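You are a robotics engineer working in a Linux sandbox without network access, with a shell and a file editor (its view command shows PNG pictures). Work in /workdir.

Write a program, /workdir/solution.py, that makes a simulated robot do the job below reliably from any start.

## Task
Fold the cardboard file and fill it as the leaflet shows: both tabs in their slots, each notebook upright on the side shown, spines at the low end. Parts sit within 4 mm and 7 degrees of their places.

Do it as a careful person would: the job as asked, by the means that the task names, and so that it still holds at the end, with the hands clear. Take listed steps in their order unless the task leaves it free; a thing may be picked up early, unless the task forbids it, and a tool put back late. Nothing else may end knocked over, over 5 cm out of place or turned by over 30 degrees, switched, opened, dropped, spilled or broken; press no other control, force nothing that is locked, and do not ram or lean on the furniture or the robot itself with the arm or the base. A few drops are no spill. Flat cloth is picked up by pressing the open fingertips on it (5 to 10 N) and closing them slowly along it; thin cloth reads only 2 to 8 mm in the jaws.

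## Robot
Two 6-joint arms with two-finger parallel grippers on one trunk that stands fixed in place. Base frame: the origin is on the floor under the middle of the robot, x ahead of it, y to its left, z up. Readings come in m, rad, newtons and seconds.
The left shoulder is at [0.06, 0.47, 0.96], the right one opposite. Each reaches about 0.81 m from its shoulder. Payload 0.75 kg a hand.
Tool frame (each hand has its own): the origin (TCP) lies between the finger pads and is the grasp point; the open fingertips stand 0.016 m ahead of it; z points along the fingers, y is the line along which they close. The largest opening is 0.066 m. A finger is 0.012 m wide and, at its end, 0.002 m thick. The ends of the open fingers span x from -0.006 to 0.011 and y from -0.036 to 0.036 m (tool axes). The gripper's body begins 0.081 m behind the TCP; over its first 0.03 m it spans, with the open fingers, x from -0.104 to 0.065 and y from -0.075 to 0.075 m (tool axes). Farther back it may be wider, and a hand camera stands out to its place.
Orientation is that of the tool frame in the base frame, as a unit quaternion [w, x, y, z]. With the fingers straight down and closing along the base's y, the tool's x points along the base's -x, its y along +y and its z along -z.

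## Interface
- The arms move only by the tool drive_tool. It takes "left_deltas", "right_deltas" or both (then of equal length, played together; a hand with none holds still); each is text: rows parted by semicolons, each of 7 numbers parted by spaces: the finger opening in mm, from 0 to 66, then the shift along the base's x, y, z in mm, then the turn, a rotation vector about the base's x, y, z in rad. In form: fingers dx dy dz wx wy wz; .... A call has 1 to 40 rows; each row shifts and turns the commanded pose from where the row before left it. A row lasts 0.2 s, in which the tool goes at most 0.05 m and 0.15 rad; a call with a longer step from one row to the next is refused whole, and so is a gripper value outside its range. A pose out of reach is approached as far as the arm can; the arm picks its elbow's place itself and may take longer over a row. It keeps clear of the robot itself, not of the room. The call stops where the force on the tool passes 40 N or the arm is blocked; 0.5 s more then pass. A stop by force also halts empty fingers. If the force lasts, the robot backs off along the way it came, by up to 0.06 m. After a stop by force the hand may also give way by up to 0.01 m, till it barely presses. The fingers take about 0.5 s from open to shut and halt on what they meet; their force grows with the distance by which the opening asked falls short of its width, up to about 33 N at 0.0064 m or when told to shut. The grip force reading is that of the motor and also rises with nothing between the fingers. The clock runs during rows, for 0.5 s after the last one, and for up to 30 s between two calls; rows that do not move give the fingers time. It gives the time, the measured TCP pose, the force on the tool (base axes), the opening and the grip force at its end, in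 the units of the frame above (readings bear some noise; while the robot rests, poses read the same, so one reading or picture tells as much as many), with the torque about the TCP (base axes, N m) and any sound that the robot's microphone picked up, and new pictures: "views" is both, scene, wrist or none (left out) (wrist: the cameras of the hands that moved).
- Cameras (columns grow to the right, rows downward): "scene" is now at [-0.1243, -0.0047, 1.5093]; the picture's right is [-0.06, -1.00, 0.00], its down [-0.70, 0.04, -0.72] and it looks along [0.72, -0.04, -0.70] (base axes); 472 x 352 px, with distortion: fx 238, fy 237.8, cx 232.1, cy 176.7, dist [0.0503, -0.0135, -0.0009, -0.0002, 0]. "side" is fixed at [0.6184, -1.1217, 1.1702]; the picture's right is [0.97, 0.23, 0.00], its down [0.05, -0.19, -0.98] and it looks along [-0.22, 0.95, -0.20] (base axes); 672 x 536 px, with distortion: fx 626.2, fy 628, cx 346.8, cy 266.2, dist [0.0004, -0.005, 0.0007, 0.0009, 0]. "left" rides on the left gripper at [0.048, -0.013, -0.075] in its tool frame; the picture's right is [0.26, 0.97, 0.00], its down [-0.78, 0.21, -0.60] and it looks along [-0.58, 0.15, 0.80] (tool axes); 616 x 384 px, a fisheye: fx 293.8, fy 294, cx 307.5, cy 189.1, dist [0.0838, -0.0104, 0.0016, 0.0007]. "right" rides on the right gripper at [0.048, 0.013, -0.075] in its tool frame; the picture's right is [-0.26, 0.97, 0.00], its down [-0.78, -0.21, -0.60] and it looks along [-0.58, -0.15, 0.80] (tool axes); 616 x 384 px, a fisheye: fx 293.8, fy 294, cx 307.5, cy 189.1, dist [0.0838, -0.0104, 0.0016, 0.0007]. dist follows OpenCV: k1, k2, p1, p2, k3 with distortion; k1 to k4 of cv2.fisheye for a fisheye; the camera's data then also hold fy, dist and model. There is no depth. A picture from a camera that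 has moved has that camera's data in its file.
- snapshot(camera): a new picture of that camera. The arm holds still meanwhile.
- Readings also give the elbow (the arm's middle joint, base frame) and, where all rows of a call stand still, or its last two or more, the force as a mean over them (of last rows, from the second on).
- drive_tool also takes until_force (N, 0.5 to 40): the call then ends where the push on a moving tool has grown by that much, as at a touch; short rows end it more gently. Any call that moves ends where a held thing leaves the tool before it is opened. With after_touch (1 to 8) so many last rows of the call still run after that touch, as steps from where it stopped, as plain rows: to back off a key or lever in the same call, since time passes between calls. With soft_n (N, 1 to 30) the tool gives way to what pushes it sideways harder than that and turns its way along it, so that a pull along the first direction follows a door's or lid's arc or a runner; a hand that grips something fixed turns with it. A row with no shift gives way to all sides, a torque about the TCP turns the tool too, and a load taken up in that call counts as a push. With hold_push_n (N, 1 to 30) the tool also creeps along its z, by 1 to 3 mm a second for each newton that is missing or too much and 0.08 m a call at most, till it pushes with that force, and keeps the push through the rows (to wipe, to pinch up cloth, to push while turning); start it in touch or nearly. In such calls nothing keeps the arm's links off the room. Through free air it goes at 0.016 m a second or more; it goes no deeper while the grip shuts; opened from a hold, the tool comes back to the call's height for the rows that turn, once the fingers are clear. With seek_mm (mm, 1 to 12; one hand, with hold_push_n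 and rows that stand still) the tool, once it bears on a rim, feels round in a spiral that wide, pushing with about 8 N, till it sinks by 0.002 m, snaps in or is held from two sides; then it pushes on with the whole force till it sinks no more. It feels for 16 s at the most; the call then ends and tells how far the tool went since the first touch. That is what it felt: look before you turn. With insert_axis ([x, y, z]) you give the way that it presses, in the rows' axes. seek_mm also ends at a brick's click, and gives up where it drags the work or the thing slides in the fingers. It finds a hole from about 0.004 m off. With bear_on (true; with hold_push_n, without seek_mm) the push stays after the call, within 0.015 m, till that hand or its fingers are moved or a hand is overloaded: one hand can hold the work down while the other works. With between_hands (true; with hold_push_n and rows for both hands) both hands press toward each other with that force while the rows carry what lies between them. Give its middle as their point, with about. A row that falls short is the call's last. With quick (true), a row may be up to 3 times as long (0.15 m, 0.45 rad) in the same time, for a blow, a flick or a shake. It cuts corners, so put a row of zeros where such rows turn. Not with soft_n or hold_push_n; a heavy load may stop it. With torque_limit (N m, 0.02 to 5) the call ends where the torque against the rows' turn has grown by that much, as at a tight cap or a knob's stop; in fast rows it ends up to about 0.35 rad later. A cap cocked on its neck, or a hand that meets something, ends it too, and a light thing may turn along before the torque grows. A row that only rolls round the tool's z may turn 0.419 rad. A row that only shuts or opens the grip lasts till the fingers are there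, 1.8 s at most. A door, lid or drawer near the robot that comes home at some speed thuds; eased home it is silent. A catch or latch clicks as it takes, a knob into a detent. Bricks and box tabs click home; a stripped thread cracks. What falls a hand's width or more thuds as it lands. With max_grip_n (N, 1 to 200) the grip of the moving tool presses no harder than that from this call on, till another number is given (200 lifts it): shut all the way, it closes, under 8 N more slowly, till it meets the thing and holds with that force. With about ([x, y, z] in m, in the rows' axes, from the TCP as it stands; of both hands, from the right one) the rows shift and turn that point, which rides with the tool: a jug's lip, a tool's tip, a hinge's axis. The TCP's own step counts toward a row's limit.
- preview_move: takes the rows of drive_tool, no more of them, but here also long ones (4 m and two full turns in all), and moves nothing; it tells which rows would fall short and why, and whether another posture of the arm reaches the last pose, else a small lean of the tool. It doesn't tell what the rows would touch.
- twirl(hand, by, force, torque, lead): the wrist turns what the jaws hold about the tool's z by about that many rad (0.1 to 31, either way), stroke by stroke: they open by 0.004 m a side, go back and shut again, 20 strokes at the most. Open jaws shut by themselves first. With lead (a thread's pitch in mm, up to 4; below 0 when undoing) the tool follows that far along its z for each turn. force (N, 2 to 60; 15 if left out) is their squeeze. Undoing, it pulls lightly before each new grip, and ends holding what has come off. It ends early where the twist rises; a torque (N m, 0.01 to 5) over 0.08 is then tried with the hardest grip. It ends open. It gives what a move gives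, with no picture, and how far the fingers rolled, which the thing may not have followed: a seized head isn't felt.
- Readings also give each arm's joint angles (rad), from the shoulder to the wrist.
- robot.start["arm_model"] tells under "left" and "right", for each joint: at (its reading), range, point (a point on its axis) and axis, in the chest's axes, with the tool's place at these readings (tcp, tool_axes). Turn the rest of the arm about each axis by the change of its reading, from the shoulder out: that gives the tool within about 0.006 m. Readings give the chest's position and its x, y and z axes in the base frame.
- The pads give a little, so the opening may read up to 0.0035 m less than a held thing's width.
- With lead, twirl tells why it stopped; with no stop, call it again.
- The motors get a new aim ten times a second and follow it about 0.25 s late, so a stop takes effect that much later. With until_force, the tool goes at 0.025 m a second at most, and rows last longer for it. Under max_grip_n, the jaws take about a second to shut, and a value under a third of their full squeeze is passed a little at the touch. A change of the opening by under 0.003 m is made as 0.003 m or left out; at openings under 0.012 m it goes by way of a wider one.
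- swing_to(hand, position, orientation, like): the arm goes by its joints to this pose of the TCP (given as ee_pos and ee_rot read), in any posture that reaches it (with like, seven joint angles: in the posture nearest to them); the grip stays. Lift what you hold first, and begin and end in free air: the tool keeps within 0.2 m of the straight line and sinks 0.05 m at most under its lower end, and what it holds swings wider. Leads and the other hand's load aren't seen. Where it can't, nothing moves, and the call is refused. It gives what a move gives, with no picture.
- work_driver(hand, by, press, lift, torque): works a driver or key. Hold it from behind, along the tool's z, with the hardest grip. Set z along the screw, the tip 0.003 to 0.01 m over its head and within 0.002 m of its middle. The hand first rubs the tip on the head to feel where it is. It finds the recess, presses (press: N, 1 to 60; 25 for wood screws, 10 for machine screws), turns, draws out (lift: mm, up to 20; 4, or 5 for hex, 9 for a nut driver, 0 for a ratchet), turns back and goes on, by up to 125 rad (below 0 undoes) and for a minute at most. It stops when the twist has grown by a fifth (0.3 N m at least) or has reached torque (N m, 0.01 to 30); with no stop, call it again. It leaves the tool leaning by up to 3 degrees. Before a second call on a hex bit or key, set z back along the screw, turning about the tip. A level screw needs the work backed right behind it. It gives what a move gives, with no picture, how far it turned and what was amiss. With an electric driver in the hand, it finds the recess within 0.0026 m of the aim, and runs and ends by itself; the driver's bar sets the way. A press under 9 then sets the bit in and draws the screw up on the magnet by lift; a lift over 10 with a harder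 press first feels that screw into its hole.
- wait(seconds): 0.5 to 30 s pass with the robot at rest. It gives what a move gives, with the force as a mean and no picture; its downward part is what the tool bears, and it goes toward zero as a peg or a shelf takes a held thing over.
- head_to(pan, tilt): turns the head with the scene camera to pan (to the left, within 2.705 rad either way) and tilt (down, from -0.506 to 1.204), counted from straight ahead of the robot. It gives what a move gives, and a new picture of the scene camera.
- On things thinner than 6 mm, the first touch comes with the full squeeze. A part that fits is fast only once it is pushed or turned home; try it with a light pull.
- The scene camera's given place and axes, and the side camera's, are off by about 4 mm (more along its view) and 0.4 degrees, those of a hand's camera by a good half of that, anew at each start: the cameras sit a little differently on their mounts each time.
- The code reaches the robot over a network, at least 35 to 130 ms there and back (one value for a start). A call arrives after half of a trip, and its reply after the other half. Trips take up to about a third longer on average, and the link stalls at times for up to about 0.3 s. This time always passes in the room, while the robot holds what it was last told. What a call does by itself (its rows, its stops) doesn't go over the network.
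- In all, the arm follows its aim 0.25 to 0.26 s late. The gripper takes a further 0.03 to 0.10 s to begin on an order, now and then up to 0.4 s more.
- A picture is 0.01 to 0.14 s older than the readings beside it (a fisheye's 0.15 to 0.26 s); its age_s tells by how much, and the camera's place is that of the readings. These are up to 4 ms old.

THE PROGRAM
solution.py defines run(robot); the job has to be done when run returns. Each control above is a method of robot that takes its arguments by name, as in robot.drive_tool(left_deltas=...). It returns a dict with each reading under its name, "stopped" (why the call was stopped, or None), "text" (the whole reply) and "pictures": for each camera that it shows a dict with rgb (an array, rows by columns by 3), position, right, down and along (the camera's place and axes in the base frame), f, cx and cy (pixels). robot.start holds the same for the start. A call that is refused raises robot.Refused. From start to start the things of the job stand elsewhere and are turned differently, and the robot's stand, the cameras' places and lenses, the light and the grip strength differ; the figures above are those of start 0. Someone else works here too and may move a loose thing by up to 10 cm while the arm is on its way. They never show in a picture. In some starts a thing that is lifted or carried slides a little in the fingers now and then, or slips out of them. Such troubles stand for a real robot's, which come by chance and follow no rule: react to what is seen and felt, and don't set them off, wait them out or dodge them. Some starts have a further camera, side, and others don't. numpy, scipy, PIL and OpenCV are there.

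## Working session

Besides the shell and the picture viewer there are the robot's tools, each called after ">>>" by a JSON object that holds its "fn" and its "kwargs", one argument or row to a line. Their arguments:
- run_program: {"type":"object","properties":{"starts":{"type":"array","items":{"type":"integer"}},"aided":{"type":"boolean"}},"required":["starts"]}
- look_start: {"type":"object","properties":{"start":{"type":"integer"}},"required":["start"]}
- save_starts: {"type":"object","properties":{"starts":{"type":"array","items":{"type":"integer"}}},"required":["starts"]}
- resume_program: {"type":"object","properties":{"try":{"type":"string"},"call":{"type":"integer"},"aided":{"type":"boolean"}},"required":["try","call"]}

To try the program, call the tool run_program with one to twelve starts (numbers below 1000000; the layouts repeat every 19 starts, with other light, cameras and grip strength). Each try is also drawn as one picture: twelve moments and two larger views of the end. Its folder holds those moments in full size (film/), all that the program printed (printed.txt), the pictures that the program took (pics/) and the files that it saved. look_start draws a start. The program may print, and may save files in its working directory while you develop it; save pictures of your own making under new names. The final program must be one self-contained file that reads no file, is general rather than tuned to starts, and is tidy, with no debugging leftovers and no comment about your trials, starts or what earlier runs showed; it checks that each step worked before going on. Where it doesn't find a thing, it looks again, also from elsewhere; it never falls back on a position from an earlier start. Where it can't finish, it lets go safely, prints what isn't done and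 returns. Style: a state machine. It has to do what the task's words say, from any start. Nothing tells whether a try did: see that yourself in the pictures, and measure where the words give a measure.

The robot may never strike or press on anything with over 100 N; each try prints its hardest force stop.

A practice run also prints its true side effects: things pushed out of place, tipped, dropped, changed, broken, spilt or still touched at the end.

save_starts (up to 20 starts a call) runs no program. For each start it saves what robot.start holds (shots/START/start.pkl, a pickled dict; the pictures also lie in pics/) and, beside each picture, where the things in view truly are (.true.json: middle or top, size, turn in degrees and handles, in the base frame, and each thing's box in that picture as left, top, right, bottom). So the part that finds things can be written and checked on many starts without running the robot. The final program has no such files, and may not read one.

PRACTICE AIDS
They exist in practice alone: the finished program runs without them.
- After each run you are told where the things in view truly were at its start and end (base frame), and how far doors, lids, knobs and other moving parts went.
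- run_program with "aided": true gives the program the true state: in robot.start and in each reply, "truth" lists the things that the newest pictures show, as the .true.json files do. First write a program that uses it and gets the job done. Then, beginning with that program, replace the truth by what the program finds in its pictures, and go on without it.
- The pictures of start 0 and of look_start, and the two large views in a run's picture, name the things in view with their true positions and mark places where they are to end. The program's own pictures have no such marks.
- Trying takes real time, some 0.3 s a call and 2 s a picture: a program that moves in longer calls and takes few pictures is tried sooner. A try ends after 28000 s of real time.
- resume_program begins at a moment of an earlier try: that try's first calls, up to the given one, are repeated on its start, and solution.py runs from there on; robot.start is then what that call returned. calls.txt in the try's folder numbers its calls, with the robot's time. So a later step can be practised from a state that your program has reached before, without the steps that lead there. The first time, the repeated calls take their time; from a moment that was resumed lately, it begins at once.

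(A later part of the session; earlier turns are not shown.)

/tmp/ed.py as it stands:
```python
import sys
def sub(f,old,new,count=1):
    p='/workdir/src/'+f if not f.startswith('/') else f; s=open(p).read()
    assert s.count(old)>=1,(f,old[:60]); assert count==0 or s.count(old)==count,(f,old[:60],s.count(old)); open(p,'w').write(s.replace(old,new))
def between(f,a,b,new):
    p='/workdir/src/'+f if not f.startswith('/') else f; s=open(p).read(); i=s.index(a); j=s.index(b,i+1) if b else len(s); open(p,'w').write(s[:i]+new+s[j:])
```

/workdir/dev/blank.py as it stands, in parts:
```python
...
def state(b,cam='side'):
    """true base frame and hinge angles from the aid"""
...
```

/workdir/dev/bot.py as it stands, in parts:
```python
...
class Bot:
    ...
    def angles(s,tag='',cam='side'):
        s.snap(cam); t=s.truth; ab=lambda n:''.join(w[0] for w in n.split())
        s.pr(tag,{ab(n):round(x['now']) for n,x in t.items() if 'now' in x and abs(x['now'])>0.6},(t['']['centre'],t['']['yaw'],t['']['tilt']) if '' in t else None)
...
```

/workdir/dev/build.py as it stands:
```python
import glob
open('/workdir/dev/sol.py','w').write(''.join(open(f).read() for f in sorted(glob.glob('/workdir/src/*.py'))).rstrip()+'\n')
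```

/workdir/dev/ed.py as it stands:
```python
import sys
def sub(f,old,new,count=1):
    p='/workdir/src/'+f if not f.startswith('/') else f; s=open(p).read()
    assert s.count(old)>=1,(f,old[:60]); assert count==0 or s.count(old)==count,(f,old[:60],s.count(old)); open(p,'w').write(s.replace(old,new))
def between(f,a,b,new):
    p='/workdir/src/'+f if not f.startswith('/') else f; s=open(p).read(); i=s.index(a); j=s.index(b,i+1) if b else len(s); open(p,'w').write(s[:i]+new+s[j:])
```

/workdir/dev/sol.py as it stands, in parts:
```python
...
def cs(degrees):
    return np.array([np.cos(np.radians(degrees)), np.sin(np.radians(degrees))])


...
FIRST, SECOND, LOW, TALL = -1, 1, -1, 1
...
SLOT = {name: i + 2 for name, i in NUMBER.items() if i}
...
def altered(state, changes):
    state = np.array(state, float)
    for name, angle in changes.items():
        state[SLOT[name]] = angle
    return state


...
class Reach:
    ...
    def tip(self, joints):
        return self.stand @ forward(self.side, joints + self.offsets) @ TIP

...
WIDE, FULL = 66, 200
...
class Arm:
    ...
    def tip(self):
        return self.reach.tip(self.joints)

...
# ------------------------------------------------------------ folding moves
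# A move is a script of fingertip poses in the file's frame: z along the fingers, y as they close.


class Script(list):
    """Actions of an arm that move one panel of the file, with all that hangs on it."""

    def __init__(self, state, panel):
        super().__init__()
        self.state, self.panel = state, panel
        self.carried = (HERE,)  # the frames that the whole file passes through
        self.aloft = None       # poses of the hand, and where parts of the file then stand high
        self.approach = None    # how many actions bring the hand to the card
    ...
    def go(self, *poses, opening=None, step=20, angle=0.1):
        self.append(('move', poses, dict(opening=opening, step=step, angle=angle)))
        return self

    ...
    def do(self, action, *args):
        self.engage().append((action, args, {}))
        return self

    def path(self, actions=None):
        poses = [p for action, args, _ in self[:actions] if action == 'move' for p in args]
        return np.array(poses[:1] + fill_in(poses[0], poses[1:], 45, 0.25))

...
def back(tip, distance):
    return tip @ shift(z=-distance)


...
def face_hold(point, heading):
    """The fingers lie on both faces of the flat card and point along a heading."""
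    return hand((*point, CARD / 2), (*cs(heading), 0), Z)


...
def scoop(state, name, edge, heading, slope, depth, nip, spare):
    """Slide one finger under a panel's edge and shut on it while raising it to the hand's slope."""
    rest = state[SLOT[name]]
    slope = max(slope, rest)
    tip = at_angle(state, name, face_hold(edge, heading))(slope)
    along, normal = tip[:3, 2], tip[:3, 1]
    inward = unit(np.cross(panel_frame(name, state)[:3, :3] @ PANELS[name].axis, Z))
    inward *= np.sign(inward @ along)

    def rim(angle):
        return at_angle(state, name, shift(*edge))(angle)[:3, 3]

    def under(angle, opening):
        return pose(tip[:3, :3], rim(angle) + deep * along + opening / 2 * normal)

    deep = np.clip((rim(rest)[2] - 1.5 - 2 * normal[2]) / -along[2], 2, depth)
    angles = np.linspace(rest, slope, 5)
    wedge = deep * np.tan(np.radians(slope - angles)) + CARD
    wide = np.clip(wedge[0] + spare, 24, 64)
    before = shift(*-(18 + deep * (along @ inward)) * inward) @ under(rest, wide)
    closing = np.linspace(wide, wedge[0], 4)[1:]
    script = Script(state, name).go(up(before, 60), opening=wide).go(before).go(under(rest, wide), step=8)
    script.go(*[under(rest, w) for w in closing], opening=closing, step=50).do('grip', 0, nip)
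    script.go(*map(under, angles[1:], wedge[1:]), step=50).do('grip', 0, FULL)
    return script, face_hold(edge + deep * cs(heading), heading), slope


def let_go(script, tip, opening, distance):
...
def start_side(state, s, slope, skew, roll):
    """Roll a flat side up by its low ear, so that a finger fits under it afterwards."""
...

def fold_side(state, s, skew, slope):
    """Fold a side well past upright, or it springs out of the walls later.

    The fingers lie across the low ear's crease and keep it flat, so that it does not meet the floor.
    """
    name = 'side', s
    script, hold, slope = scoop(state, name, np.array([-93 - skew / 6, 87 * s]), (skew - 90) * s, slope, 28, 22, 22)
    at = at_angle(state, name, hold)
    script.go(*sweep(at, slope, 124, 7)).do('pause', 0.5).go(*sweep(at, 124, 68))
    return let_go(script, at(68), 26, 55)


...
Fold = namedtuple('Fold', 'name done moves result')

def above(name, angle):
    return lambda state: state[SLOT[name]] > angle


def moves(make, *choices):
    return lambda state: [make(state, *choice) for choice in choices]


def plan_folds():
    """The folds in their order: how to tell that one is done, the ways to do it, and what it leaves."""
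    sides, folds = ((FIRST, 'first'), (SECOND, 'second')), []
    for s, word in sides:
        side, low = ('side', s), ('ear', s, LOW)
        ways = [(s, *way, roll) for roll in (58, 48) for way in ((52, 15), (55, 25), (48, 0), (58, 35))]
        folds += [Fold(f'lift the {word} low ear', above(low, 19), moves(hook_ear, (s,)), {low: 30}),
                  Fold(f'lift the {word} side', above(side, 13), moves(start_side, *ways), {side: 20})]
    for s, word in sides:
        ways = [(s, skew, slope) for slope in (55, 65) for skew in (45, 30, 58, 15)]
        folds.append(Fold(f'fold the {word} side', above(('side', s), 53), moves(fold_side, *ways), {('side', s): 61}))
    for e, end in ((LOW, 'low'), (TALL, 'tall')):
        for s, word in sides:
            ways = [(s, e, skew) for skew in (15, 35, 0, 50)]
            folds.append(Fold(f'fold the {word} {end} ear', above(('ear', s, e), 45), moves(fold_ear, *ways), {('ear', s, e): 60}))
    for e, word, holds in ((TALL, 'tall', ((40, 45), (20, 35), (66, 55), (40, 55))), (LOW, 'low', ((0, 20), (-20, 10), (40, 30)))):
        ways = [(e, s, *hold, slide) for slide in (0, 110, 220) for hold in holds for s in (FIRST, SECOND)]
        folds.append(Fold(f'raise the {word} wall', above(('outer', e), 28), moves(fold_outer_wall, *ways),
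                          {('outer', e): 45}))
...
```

```bash
cd /workdir; cat > dev/e1.py <<'EOF'
import sys; sys.path.insert(0,'/workdir/dev')
from ed import *
f='60_moves.py'
sub(f,"""    deep = np.clip((rim(rest)[2] - 1.5 - 2 * normal[2]) / -along[2], 2, depth)
""","""    lowest = (FINGER_BACK @ tip[2, :3]).min()
    deep = np.clip((rim(rest)[2] + lowest - 2) / -along[2], 2, depth)
""")
sub(f,"""    script.go(*map(under, angles[1:], wedge[1:]), step=50).do('grip', 0, FULL)
    return script, face_hold(edge + deep * cs(heading), heading), slope
""","""    script.go(*map(under, angles[1:], wedge[1:]), step=50)
    script.do('grip', 12).go(back(under(slope, 8), deep - depth), step=5).do('grip', 0, FULL)
    return script, face_hold(edge + depth * cs(heading), heading), slope
""")
sub(f,"class Script(list):","""FINGER_BACK = np.array([(s * x, -y, -z) for s in (-1, 1) for x, y, z in ((6, 2, 0), (10, 12.5, 20), (14, 29, 45))])


class Script(list):""")
sub(f,"as they close.\n\n\nFINGER","as they close.\n\nFINGER")
sub(f,"ways = [(s, skew, slope) for slope in (55, 65) for skew in (45, 30, 58, 15)]","ways = [(s, *way) for way in ((40, 62), (28, 58), (50, 66), (40, 70), (15, 58), (28, 68))]")
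sub(f,"""Fold(f'lift the {word} low ear', above(low, 19), moves""","""Fold(f'lift the {word} low ear', above(low, 19, side, 13), moves""")
between(f,"def above(","def moves(",'''def above(name, angle, other=None, its_angle=None):
    return lambda state: state[SLOT[name]] > angle or other is not None and state[SLOT[other]] > its_angle


''')
sub(f,"above(('side', s), 53), moves(fold_side, *ways), {('side', s): 61})","above(('side', s), 56), moves(fold_side, *ways),\n                          {('side', s): 63, ('ear', s, LOW): 19})")
sub(f,"def fold_side(state, s, skew, slope):","def fold_side(state, s, skew, slope):")
EOF
python3 dev/e1.py; python3 dev/build.py; python3 - <<'EOF'
import sys; sys.path.insert(0,'/workdir/dev')
from sol import *
st=np.zeros(15); st=altered(st,{('side',1):20,('ear',1,-1):30})
for way in ((40, 62), (28, 58), (50, 66), (40, 70), (15, 58), (28, 68)):
    sc=fold_side(st,1,*way); print(way,sc[0][2]['opening'].round(),(sc[7][1][0]-sc[5][1][-1])[:3,3].round())
st=altered(st,{('side',1):0})
for way in ((52, 15), (55, 25), (48, 0), (58, 35)):
    sc=start_side(st,1,*way,58); print(way,round(sc[0][2]['opening']),(sc[7][1][0]-sc[5][1][-1])[:3,3].round())
EOF
```

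```text
(40, 62) 42.0 [ 6. -6. -5.]
(28, 58) 39.0 [ 5. -7. -6.]
(50, 66) 46.0 [ 6. -4. -3.]
(40, 70) 46.0 [ 7. -5. -7.]
(15, 58) 39.0 [ 3. -7. -7.]
(28, 68) 44.0 [ 5. -6. -8.]
(52, 15) 24 [ 6. -2. -4.]
(55, 25) 24 [ 6. -3. -5.]
(48, 0) 24 [ 6.  0. -3.]
(58, 35) 24 [ 6. -5. -5.]
```

>>> {"fn": "run_program", "kwargs": {
  "starts": [17,13,4,2],
  "aided": true
}}

```text
start 17: the program ran to its end; ended at 913 s after 514 calls; force stops 2, the hardest at 44 N; side effects: none; picture: runs/079_start17/film.png
truly, at the start (base frame, m): cardboard file middle [0.476, 0.315, 0.741], turned -85.0 degrees; orange notebook middle [0.462, -0.075, 0.842], turned -27.0 degrees; green notebook middle [0.429, -0.139, 0.855], turned -27.0 degrees; cardboard file first side tall ear middle [0.395, 0.2, 0.741], turned to 0.0 degrees (shut 90.0, open 0.0); cardboard file first side middle [0.395, 0.297, 0.741], turned to -0.0 degrees (shut 90.0, open 0.0); blue plug middle [0.532, -0.529, 0.746], turned 0.0 degrees; cardboard file tall outer wall middle [0.489, 0.158, 0.741], turned to 0.0 degrees (shut 90.0, open 0.0); cardboard file first side low ear middle [0.408, 0.417, 0.741], turned to 0.0 degrees (shut 90.0, open 0.0); cardboard file tall wall top middle [0.495, 0.094, 0.741], turned to -0.0 degrees (shut 90.0, open 0.0); green plug middle [0.63, -0.527, 0.746], turned 0.0 degrees; cardboard file second side middle [0.558, 0.311, 0.741], turned to -0.0 degrees (shut 90.0, open 0.0); cardboard file low outer wall middle [0.465, 0.441, 0.741], turned to 0.0 degrees (shut 90.0, open 0.0); cardboard file second side tall ear middle [0.574, 0.216, 0.741], turned to 0.0 degrees (shut 90.0, open 0.0); cardboard file low wall top middle [0.462, 0.474, 0.741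], turned to -0.0 degrees (shut 90.0, open 0.0); cardboard file second side low ear middle [0.525, 0.427, 0.741], turned to 0.0 degrees (shut 90.0, open 0.0); cardboard file tall inner wall middle [0.5, 0.032, 0.741], turned to -0.0 degrees (shut 90.0, open 0.0)
truly, at the end (base frame, m): cardboard file middle [0.408, 0.375, 0.741], turned -99.0 degrees; orange notebook middle [0.462, -0.075, 0.842], turned -27.0 degrees; green notebook middle [0.429, -0.139, 0.855], turned -27.0 degrees; cardboard file second side low ear middle [0.463, 0.47, 0.769], turned to 51.8 degrees (shut 90.0, open 0.0); cardboard file first side low ear middle [0.39, 0.48, 0.771], turned to 61.1 degrees (shut 90.0, open 0.0); cardboard file second side middle [0.467, 0.354, 0.782], turned to 54.0 degrees (shut 90.0, open 0.0); cardboard file first side middle [0.35, 0.373, 0.785], turned to 59.8 degrees (shut 90.0, open 0.0); cardboard file low outer wall middle [0.428, 0.5, 0.742], turned to 0.7 degrees (shut 90.0, open 0.0); cardboard file second side tall ear middle [0.448, 0.267, 0.796], turned to 62.2 degrees (shut 90.0, open 0.0); cardboard file low wall top middle [0.433, 0.532, 0.742], turned to 0.3 degrees (shut 90.0, open 0.0); cardboard file first side tall ear middle [0.343, 0.284, 0.798], turned to 64.4 degrees (shut 90.0, open 0.0); cardboard file low inner wall middle [0.438, 0.563, 0.743], turned to 0.3 degrees (shut 90.0, open 0.0); blue plug middle [0.532, -0.529, 0.746], turned 0.0 degrees; cardboard file tall outer wall middle [0.385, 0.23, 0.776], turned to 34.6 degrees (shut 90.0, open 0.0); cardboard file tall wall top middle [0.377, 0.178, 0.812], turned to 0.7 degrees (shut 90.0, open 0.0); green plug middle [0.63, -0.527, 0.746], turned 0.0 degrees
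truly, parts that move: cardboard file first side tall ear turns from 90 (shut) to 0 (open) degrees: 0 at the start, 0 to 121.3 on the way, 64.4 at the end; cardboard file first side turns from 90 (shut) to 0 (open) degrees: -0 at the start, -0 to 119.3 on the way, 59.8 at the end; cardboard file tall outer wall turns from 90 (shut) to 0 (open) degrees: 0 at the start, -2.7 to 88.9 on the way, 34.6 at the end; cardboard file first side low ear turns from 90 (shut) to 0 (open) degrees: 0 at the start, 0 to 122 on the way, 61.1 at the end; cardboard file tall wall top turns from 90 (shut) to 0 (open) degrees: -0 at the start, -1.3 to 4.3 on the way, 0.7 at the end; cardboard file second side turns from 90 (shut) to 0 (open) degrees: -0 at the start, -0.1 to 114.4 on the way, 54 at the end; cardboard file low outer wall turns from 90 (shut) to 0 (open) degrees: 0 at the start, -3.5 to 9.7 on the way, 0.7 at the end; cardboard file second side tall ear turns from 90 (shut) to 0 (open) degrees: 0 at the start, 0 to 116.6 on the way, 62.2 at the end

start 13: the program ran to its end; ended at 486 s after 279 calls; force stops 0; side effects: none; picture: runs/079_start13/film.png
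truly, at the start (base frame, m): cardboard file middle [0.403, 0.194, 0.741], turned -73.0 degrees; orange notebook middle [0.687, -0.124, 0.842], turned 24.0 degrees; green notebook middle [0.716, -0.19, 0.855], turned 24.0 degrees; cardboard file first side middle [0.328, 0.159, 0.741], turned to -0.0 degrees (shut 90.0, open 0.0); cardboard file first side tall ear middle [0.348, 0.065, 0.741], turned to 0.0 degrees (shut 90.0, open 0.0); cardboard file tall outer wall middle [0.449, 0.043, 0.741], turned to 0.0 degrees (shut 90.0, open 0.0); cardboard file first side low ear middle [0.316, 0.279, 0.741], turned to 0.0 degrees (shut 90.0, open 0.0); cardboard file second side middle [0.484, 0.206, 0.741], turned to -0.0 degrees (shut 90.0, open 0.0); cardboard file second side tall ear middle [0.52, 0.117, 0.741], turned to 0.0 degrees (shut 90.0, open 0.0); cardboard file low outer wall middle [0.366, 0.315, 0.741], turned to 0.0 degrees (shut 90.0, open 0.0); cardboard file tall inner wall middle [0.485, -0.078, 0.741], turned to -0.0 degrees (shut 90.0, open 0.0); cardboard file tall wall top middle [0.467, -0.019, 0.741], turned to -0.0 degrees (shut 90.0, open 0.0); cardboard file second side low ear middle [0.428, 0.313, 0.741], turned to 0.0 degrees (shut 90.0, open 0.0); cardboard file low wall top middle [0.357, 0.346, 0.741], turned to -0.0 degrees (shut 90.0, open 0.0); cardboard file low inner wall middle [0.348, 0.376, 0.741], turned to -0.0 degrees (shut 90.0, open 0.0); notebook rack middle [0.701, -0.157, 0.775], turned -66.0 degrees
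truly, at the end (base frame, m): cardboard file middle [0.545, 0.097, 0.741], turned -83.0 degrees; orange notebook middle [0.687, -0.124, 0.842], turned 24.0 degrees; green notebook middle [0.716, -0.19, 0.855], turned 24.0 degrees; file leaflet middle [0.689, 0.343, 0.873], turned -49.0 degrees; blue cloth middle [0.459, 0.672, 0.761], its own corners [[0.413, 0.766, 0.741], [0.438, 0.656, 0.741], [0.512, 0.544, 0.741], [0.497, 0.773, 0.744]], 24% lying open; cardboard file low inner wall middle [0.523, 0.286, 0.743], turned to -0.1 degrees (shut 90.0, open 0.0); cardboard file low wall top middle [0.527, 0.254, 0.742], turned to 0.0 degrees (shut 90.0, open 0.0)
truly, parts that move: cardboard file first side turns from 90 (shut) to 0 (open) degrees: -0 at the start, -0 to 48.5 on the way, 20.2 at the end; cardboard file first side tall ear turns from 90 (shut) to 0 (open) degrees: 0 at the start, 0 to 0.1 on the way, 0.1 at the end; cardboard file tall outer wall turns from 90 (shut) to 0 (open) degrees: 0 at the start, -1.1 to 4.3 on the way, -0 at the end; cardboard file first side low ear turns from 90 (shut) to 0 (open) degrees: 0 at the start, -1.9 to 66.2 on the way, 32.8 at the end; cardboard file second side turns from 90 (shut) to 0 (open) degrees: -0 at the start, -0.1 to 49 on the way, 20.2 at the end; cardboard file second side tall ear turns from 90 (shut) to 0 (open) degrees: 0 at the start, 0 to 0.1 on the way, 0.1 at the end; cardboard file low outer wall turns from 90 (shut) to 0 (open) degrees: 0 at the start, 0 to 2.9 on the way, 0.8 at the end; cardboard file tall inner wall turns from 90 (shut) to 0 (open) degrees: -0 at the start, -0.1 to 0.2 on the way, 0.2 at the end

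start 4: the program ran to its end; ended at 1269 s after 658 calls; force stops 0; side effects: none; picture: runs/079_start4/film.png
truly, at the start (base frame, m): cardboard file middle [0.415, 0.301, 0.741], turned -108.0 degrees; orange notebook middle [0.38, -0.111, 0.842], turned -25.0 degrees; green notebook middle [0.349, -0.176, 0.855], turned -25.0 degrees; notebook rack middle [0.364, -0.143, 0.775], turned -115.0 degrees; cardboard file tall inner wall middle [0.325, 0.031, 0.741], turned to -0.0 degrees (shut 90.0, open 0.0); cardboard file tall wall top middle [0.345, 0.091, 0.741], turned to -0.0 degrees (shut 90.0, open 0.0); cardboard file tall outer wall middle [0.365, 0.151, 0.741], turned to 0.0 degrees (shut 90.0, open 0.0); cardboard file first side tall ear middle [0.296, 0.228, 0.741], turned to 0.0 degrees (shut 90.0, open 0.0); cardboard file first side middle [0.334, 0.316, 0.741], turned to -0.0 degrees (shut 90.0, open 0.0); cardboard file second side tall ear middle [0.466, 0.171, 0.741], turned to 0.0 degrees (shut 90.0, open 0.0); cardboard file second side middle [0.489, 0.264, 0.741], turned to -0.0 degrees (shut 90.0, open 0.0); cardboard file first side low ear middle [0.394, 0.421, 0.741], turned to 0.0 degrees (shut 90.0, open 0.0); cardboard file low outer wall middle [0.455, 0.421, 0.741], turned to 0.0 degrees (shut 90.0, open 0.0); cardboard file second side low ear middle [0.504, 0.384, 0.741], turned to 0.0 degrees (shut 90.0, open 0.0); cardboard file low wall top middle [0.465, 0.452, 0.741], turned to -0.0 degrees (shut 90.0, open 0.0); cardboard file low inner wall middle [0.475, 0.482, 0.741], turned to -0.0 degrees (shut 90.0, open 0.0)
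truly, at the end (base frame, m): cardboard file middle [0.483, 0.381, 0.741], turned -110.0 degrees; orange notebook middle [0.38, -0.111, 0.842], turned -25.0 degrees; green notebook middle [0.349, -0.176, 0.855], turned -25.0 degrees; cardboard file first side middle [0.423, 0.391, 0.783], turned to 56.3 degrees (shut 90.0, open 0.0); cardboard file first side low ear middle [0.483, 0.488, 0.771], turned to 63.4 degrees (shut 90.0, open 0.0); cardboard file first side tall ear middle [0.398, 0.306, 0.797], turned to 63.5 degrees (shut 90.0, open 0.0); cardboard file second side low ear middle [0.553, 0.462, 0.77], turned to 63.3 degrees (shut 90.0, open 0.0); cardboard file second side middle [0.536, 0.349, 0.782], turned to 53.7 degrees (shut 90.0, open 0.0); cardboard file second side tall ear middle [0.501, 0.267, 0.796], turned to 59.4 degrees (shut 90.0, open 0.0); cardboard file low outer wall middle [0.527, 0.5, 0.742], turned to 0.7 degrees (shut 90.0, open 0.0); cardboard file low wall top middle [0.538, 0.53, 0.742], turned to 0.6 degrees (shut 90.0, open 0.0); blue plug middle [0.482, -0.579, 0.746], turned 0.0 degrees; cardboard file low inner wall middle [0.549, 0.56, 0.743], turned to 0.5 degrees (shut 90.0, open 0.0); cardboard file tall outer wall middle [0.431, 0.242, 0.774], turned to 32.6 degrees (shut 90.0, open 0.0); cardboard file tall wall top middle [0.412, 0.192, 0.809], turned to 10.3 degrees (shut 90.0, open 0.0); cardboard file tall inner wall middle [0.397, 0.15, 0.852], turned to 0.7 degrees (shut 90.0, open 0.0)
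truly, parts that move: cardboard file tall inner wall turns from 90 (shut) to 0 (open) degrees: -0 at the start, -0 to 14.5 on the way, 0.7 at the end; cardboard file tall wall top turns from 90 (shut) to 0 (open) degrees: -0 at the start, -0.2 to 26.7 on the way, 10.3 at the end; cardboard file tall outer wall turns from 90 (shut) to 0 (open) degrees: 0 at the start, -8.7 to 89.8 on the way, 32.6 at the end; cardboard file first side tall ear turns from 90 (shut) to 0 (open) degrees: 0 at the start, 0 to 119.6 on the way, 63.5 at the end; cardboard file first side turns from 90 (shut) to 0 (open) degrees: -0 at the start, -0 to 116.5 on the way, 56.3 at the end; cardboard file second side tall ear turns from 90 (shut) to 0 (open) degrees: 0 at the start, 0 to 112.1 on the way, 59.4 at the end; cardboard file second side turns from 90 (shut) to 0 (open) degrees: -0 at the start, -0.1 to 121.5 on the way, 53.7 at the end; cardboard file first side low ear turns from 90 (shut) to 0 (open) degrees: 0 at the start, 0 to 121.4 on the way, 63.4 at the end

start 2: the program ran to its end; ended at 1052 s after 499 calls; force stops 0; side effects: none; picture: runs/079_start2/film.png
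truly, at the start (base frame, m): cardboard file middle [0.435, 0.309, 0.741], turned -102.0 degrees; orange notebook middle [0.467, -0.107, 0.842], turned 20.0 degrees; green notebook middle [0.492, -0.174, 0.855], turned 20.0 degrees; blue plug middle [0.482, -0.579, 0.746], turned 0.0 degrees; cardboard file first side tall ear middle [0.325, 0.223, 0.741], turned to 0.0 degrees (shut 90.0, open 0.0); cardboard file first side middle [0.353, 0.315, 0.741], turned to -0.0 degrees (shut 90.0, open 0.0); cardboard file tall outer wall middle [0.402, 0.155, 0.741], turned to 0.0 degrees (shut 90.0, open 0.0); cardboard file tall wall top middle [0.389, 0.092, 0.741], turned to -0.0 degrees (shut 90.0, open 0.0); green plug middle [0.58, -0.577, 0.746], turned 0.0 degrees; cardboard file second side tall ear middle [0.501, 0.186, 0.741], turned to 0.0 degrees (shut 90.0, open 0.0); cardboard file second side middle [0.512, 0.281, 0.741], turned to -0.0 degrees (shut 90.0, open 0.0); cardboard file first side low ear middle [0.4, 0.426, 0.741], turned to 0.0 degrees (shut 90.0, open 0.0); cardboard file tall inner wall middle [0.376, 0.031, 0.741], turned to -0.0 degrees (shut 90.0, open 0.0); cardboard file low outer wall middle [0.461, 0.433, 0.741], turned to 0.0 degrees (shut 90.0, open 0.0); green plug middle [0.632, -0.585, 0.746], turned 0.0 degrees; cardboard file second side low ear middle [0.514, 0.402, 0.741], turned to 0.0 degrees (shut 90.0, open 0.0)
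truly, at the end (base frame, m): cardboard file middle [0.424, 0.112, 0.741], turned -122.0 degrees; orange notebook middle [0.467, -0.108, 0.842], turned 21.0 degrees; green notebook middle [0.492, -0.174, 0.855], turned 21.0 degrees; blue plug middle [0.482, -0.579, 0.746], turned 0.0 degrees; cardboard file low inner wall middle [0.521, 0.269, 0.773], turned to 0.6 degrees (shut 90.0, open 0.0); green plug middle [0.58, -0.577, 0.746], turned 0.0 degrees; cardboard file low wall top middle [0.506, 0.244, 0.762], turned to 0.3 degrees (shut 90.0, open 0.0); cardboard file first side low ear middle [0.447, 0.218, 0.77], turned to 51.1 degrees (shut 90.0, open 0.0); green plug middle [0.632, -0.585, 0.746], turned 0.0 degrees; cardboard file low outer wall middle [0.49, 0.218, 0.751], turned to 19.5 degrees (shut 90.0, open 0.0)
truly, parts that move: cardboard file first side tall ear turns from 90 (shut) to 0 (open) degrees: 0 at the start, 0 to 121.6 on the way, 64.9 at the end; cardboard file first side turns from 90 (shut) to 0 (open) degrees: -0 at the start, -0 to 121.6 on the way, 58.6 at the end; cardboard file tall outer wall turns from 90 (shut) to 0 (open) degrees: 0 at the start, -7.8 to 89 on the way, 33.4 at the end; cardboard file tall wall top turns from 90 (shut) to 0 (open) degrees: -0 at the start, -0.3 to 3.8 on the way, 0.7 at the end; cardboard file second side tall ear turns from 90 (shut) to 0 (open) degrees: 0 at the start, 0 to 117.5 on the way, 62.8 at the end; cardboard file second side turns from 90 (shut) to 0 (open) degrees: -0 at the start, -0 to 124.9 on the way, 55.9 at the end; cardboard file first side low ear turns from 90 (shut) to 0 (open) degrees: 0 at the start, 0 to 95.5 on the way, 51.1 at the end; cardboard file tall inner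 wall turns from 90 (shut) to 0 (open) degrees: -0 at the start, -0.1 to 3.5 on the way, 0.8 at the end
```

```bash
cd /workdir; wc -l src/*.py dev/*.py | tail -60; cat solution.py; ls runs | tail -12
```

```text
   124 src/10_base.py
    66 src/20_kin.py
   159 src/30_card.py
   101 src/40_view.py
   105 src/50_room.py
   170 src/55_arm.py
   117 src/57_cal.py
   407 src/60_moves.py
    40 src/65_books.py
   103 src/70_plan.py
   204 src/80_job.py
    29 dev/an1.py
    36 dev/an2.py
    20 dev/an3.py
    24 dev/an4.py
    64 dev/blank.py
   137 dev/bot.py
     2 dev/build.py
    46 dev/cal1.py
    22 dev/cal2.py
    39 dev/cal3.py
    11 dev/cal4.py
    34 dev/cal5.py
    20 dev/cal6.py
    27 dev/e1.py
     6 dev/ed.py
    63 dev/fit0.py
     8 dev/gap1.py
    35 dev/geo.py
     5 dev/leaf.py
    64 dev/lib.py
   160 dev/ops.py
     6 dev/ops2.py
   122 dev/ops_old.py
    23 dev/pl1.py
    27 dev/pl2.py
    10 dev/pl3.py
   132 dev/plan.py
    19 dev/show.py
  1596 dev/sol.py
   135 dev/spy.py
    10 dev/t1.py
    10 dev/t2.py
    12 dev/t3.py
    15 dev/top.py
    33 dev/views.py
  4598 total
import sys; sys.path.insert(0,'/workdir/dev')
from spy import *
def run(robot):
    if START==2:
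        for i in (6,7): sol.FOLDS[i]=sol.FOLDS[i]._replace(done=lambda st:True)
    if START==4: sol.HELD=False
    launch(robot,Aided,watch=('latch tall',),stands=2,MOST_TRIES=4,MOST_TROUBLES=4)
077_start13
077_start17
077_start2
077_start6
078_start13
078_start17
078_start2
078_start4
079_start13
079_start17
079_start2
079_start4
```

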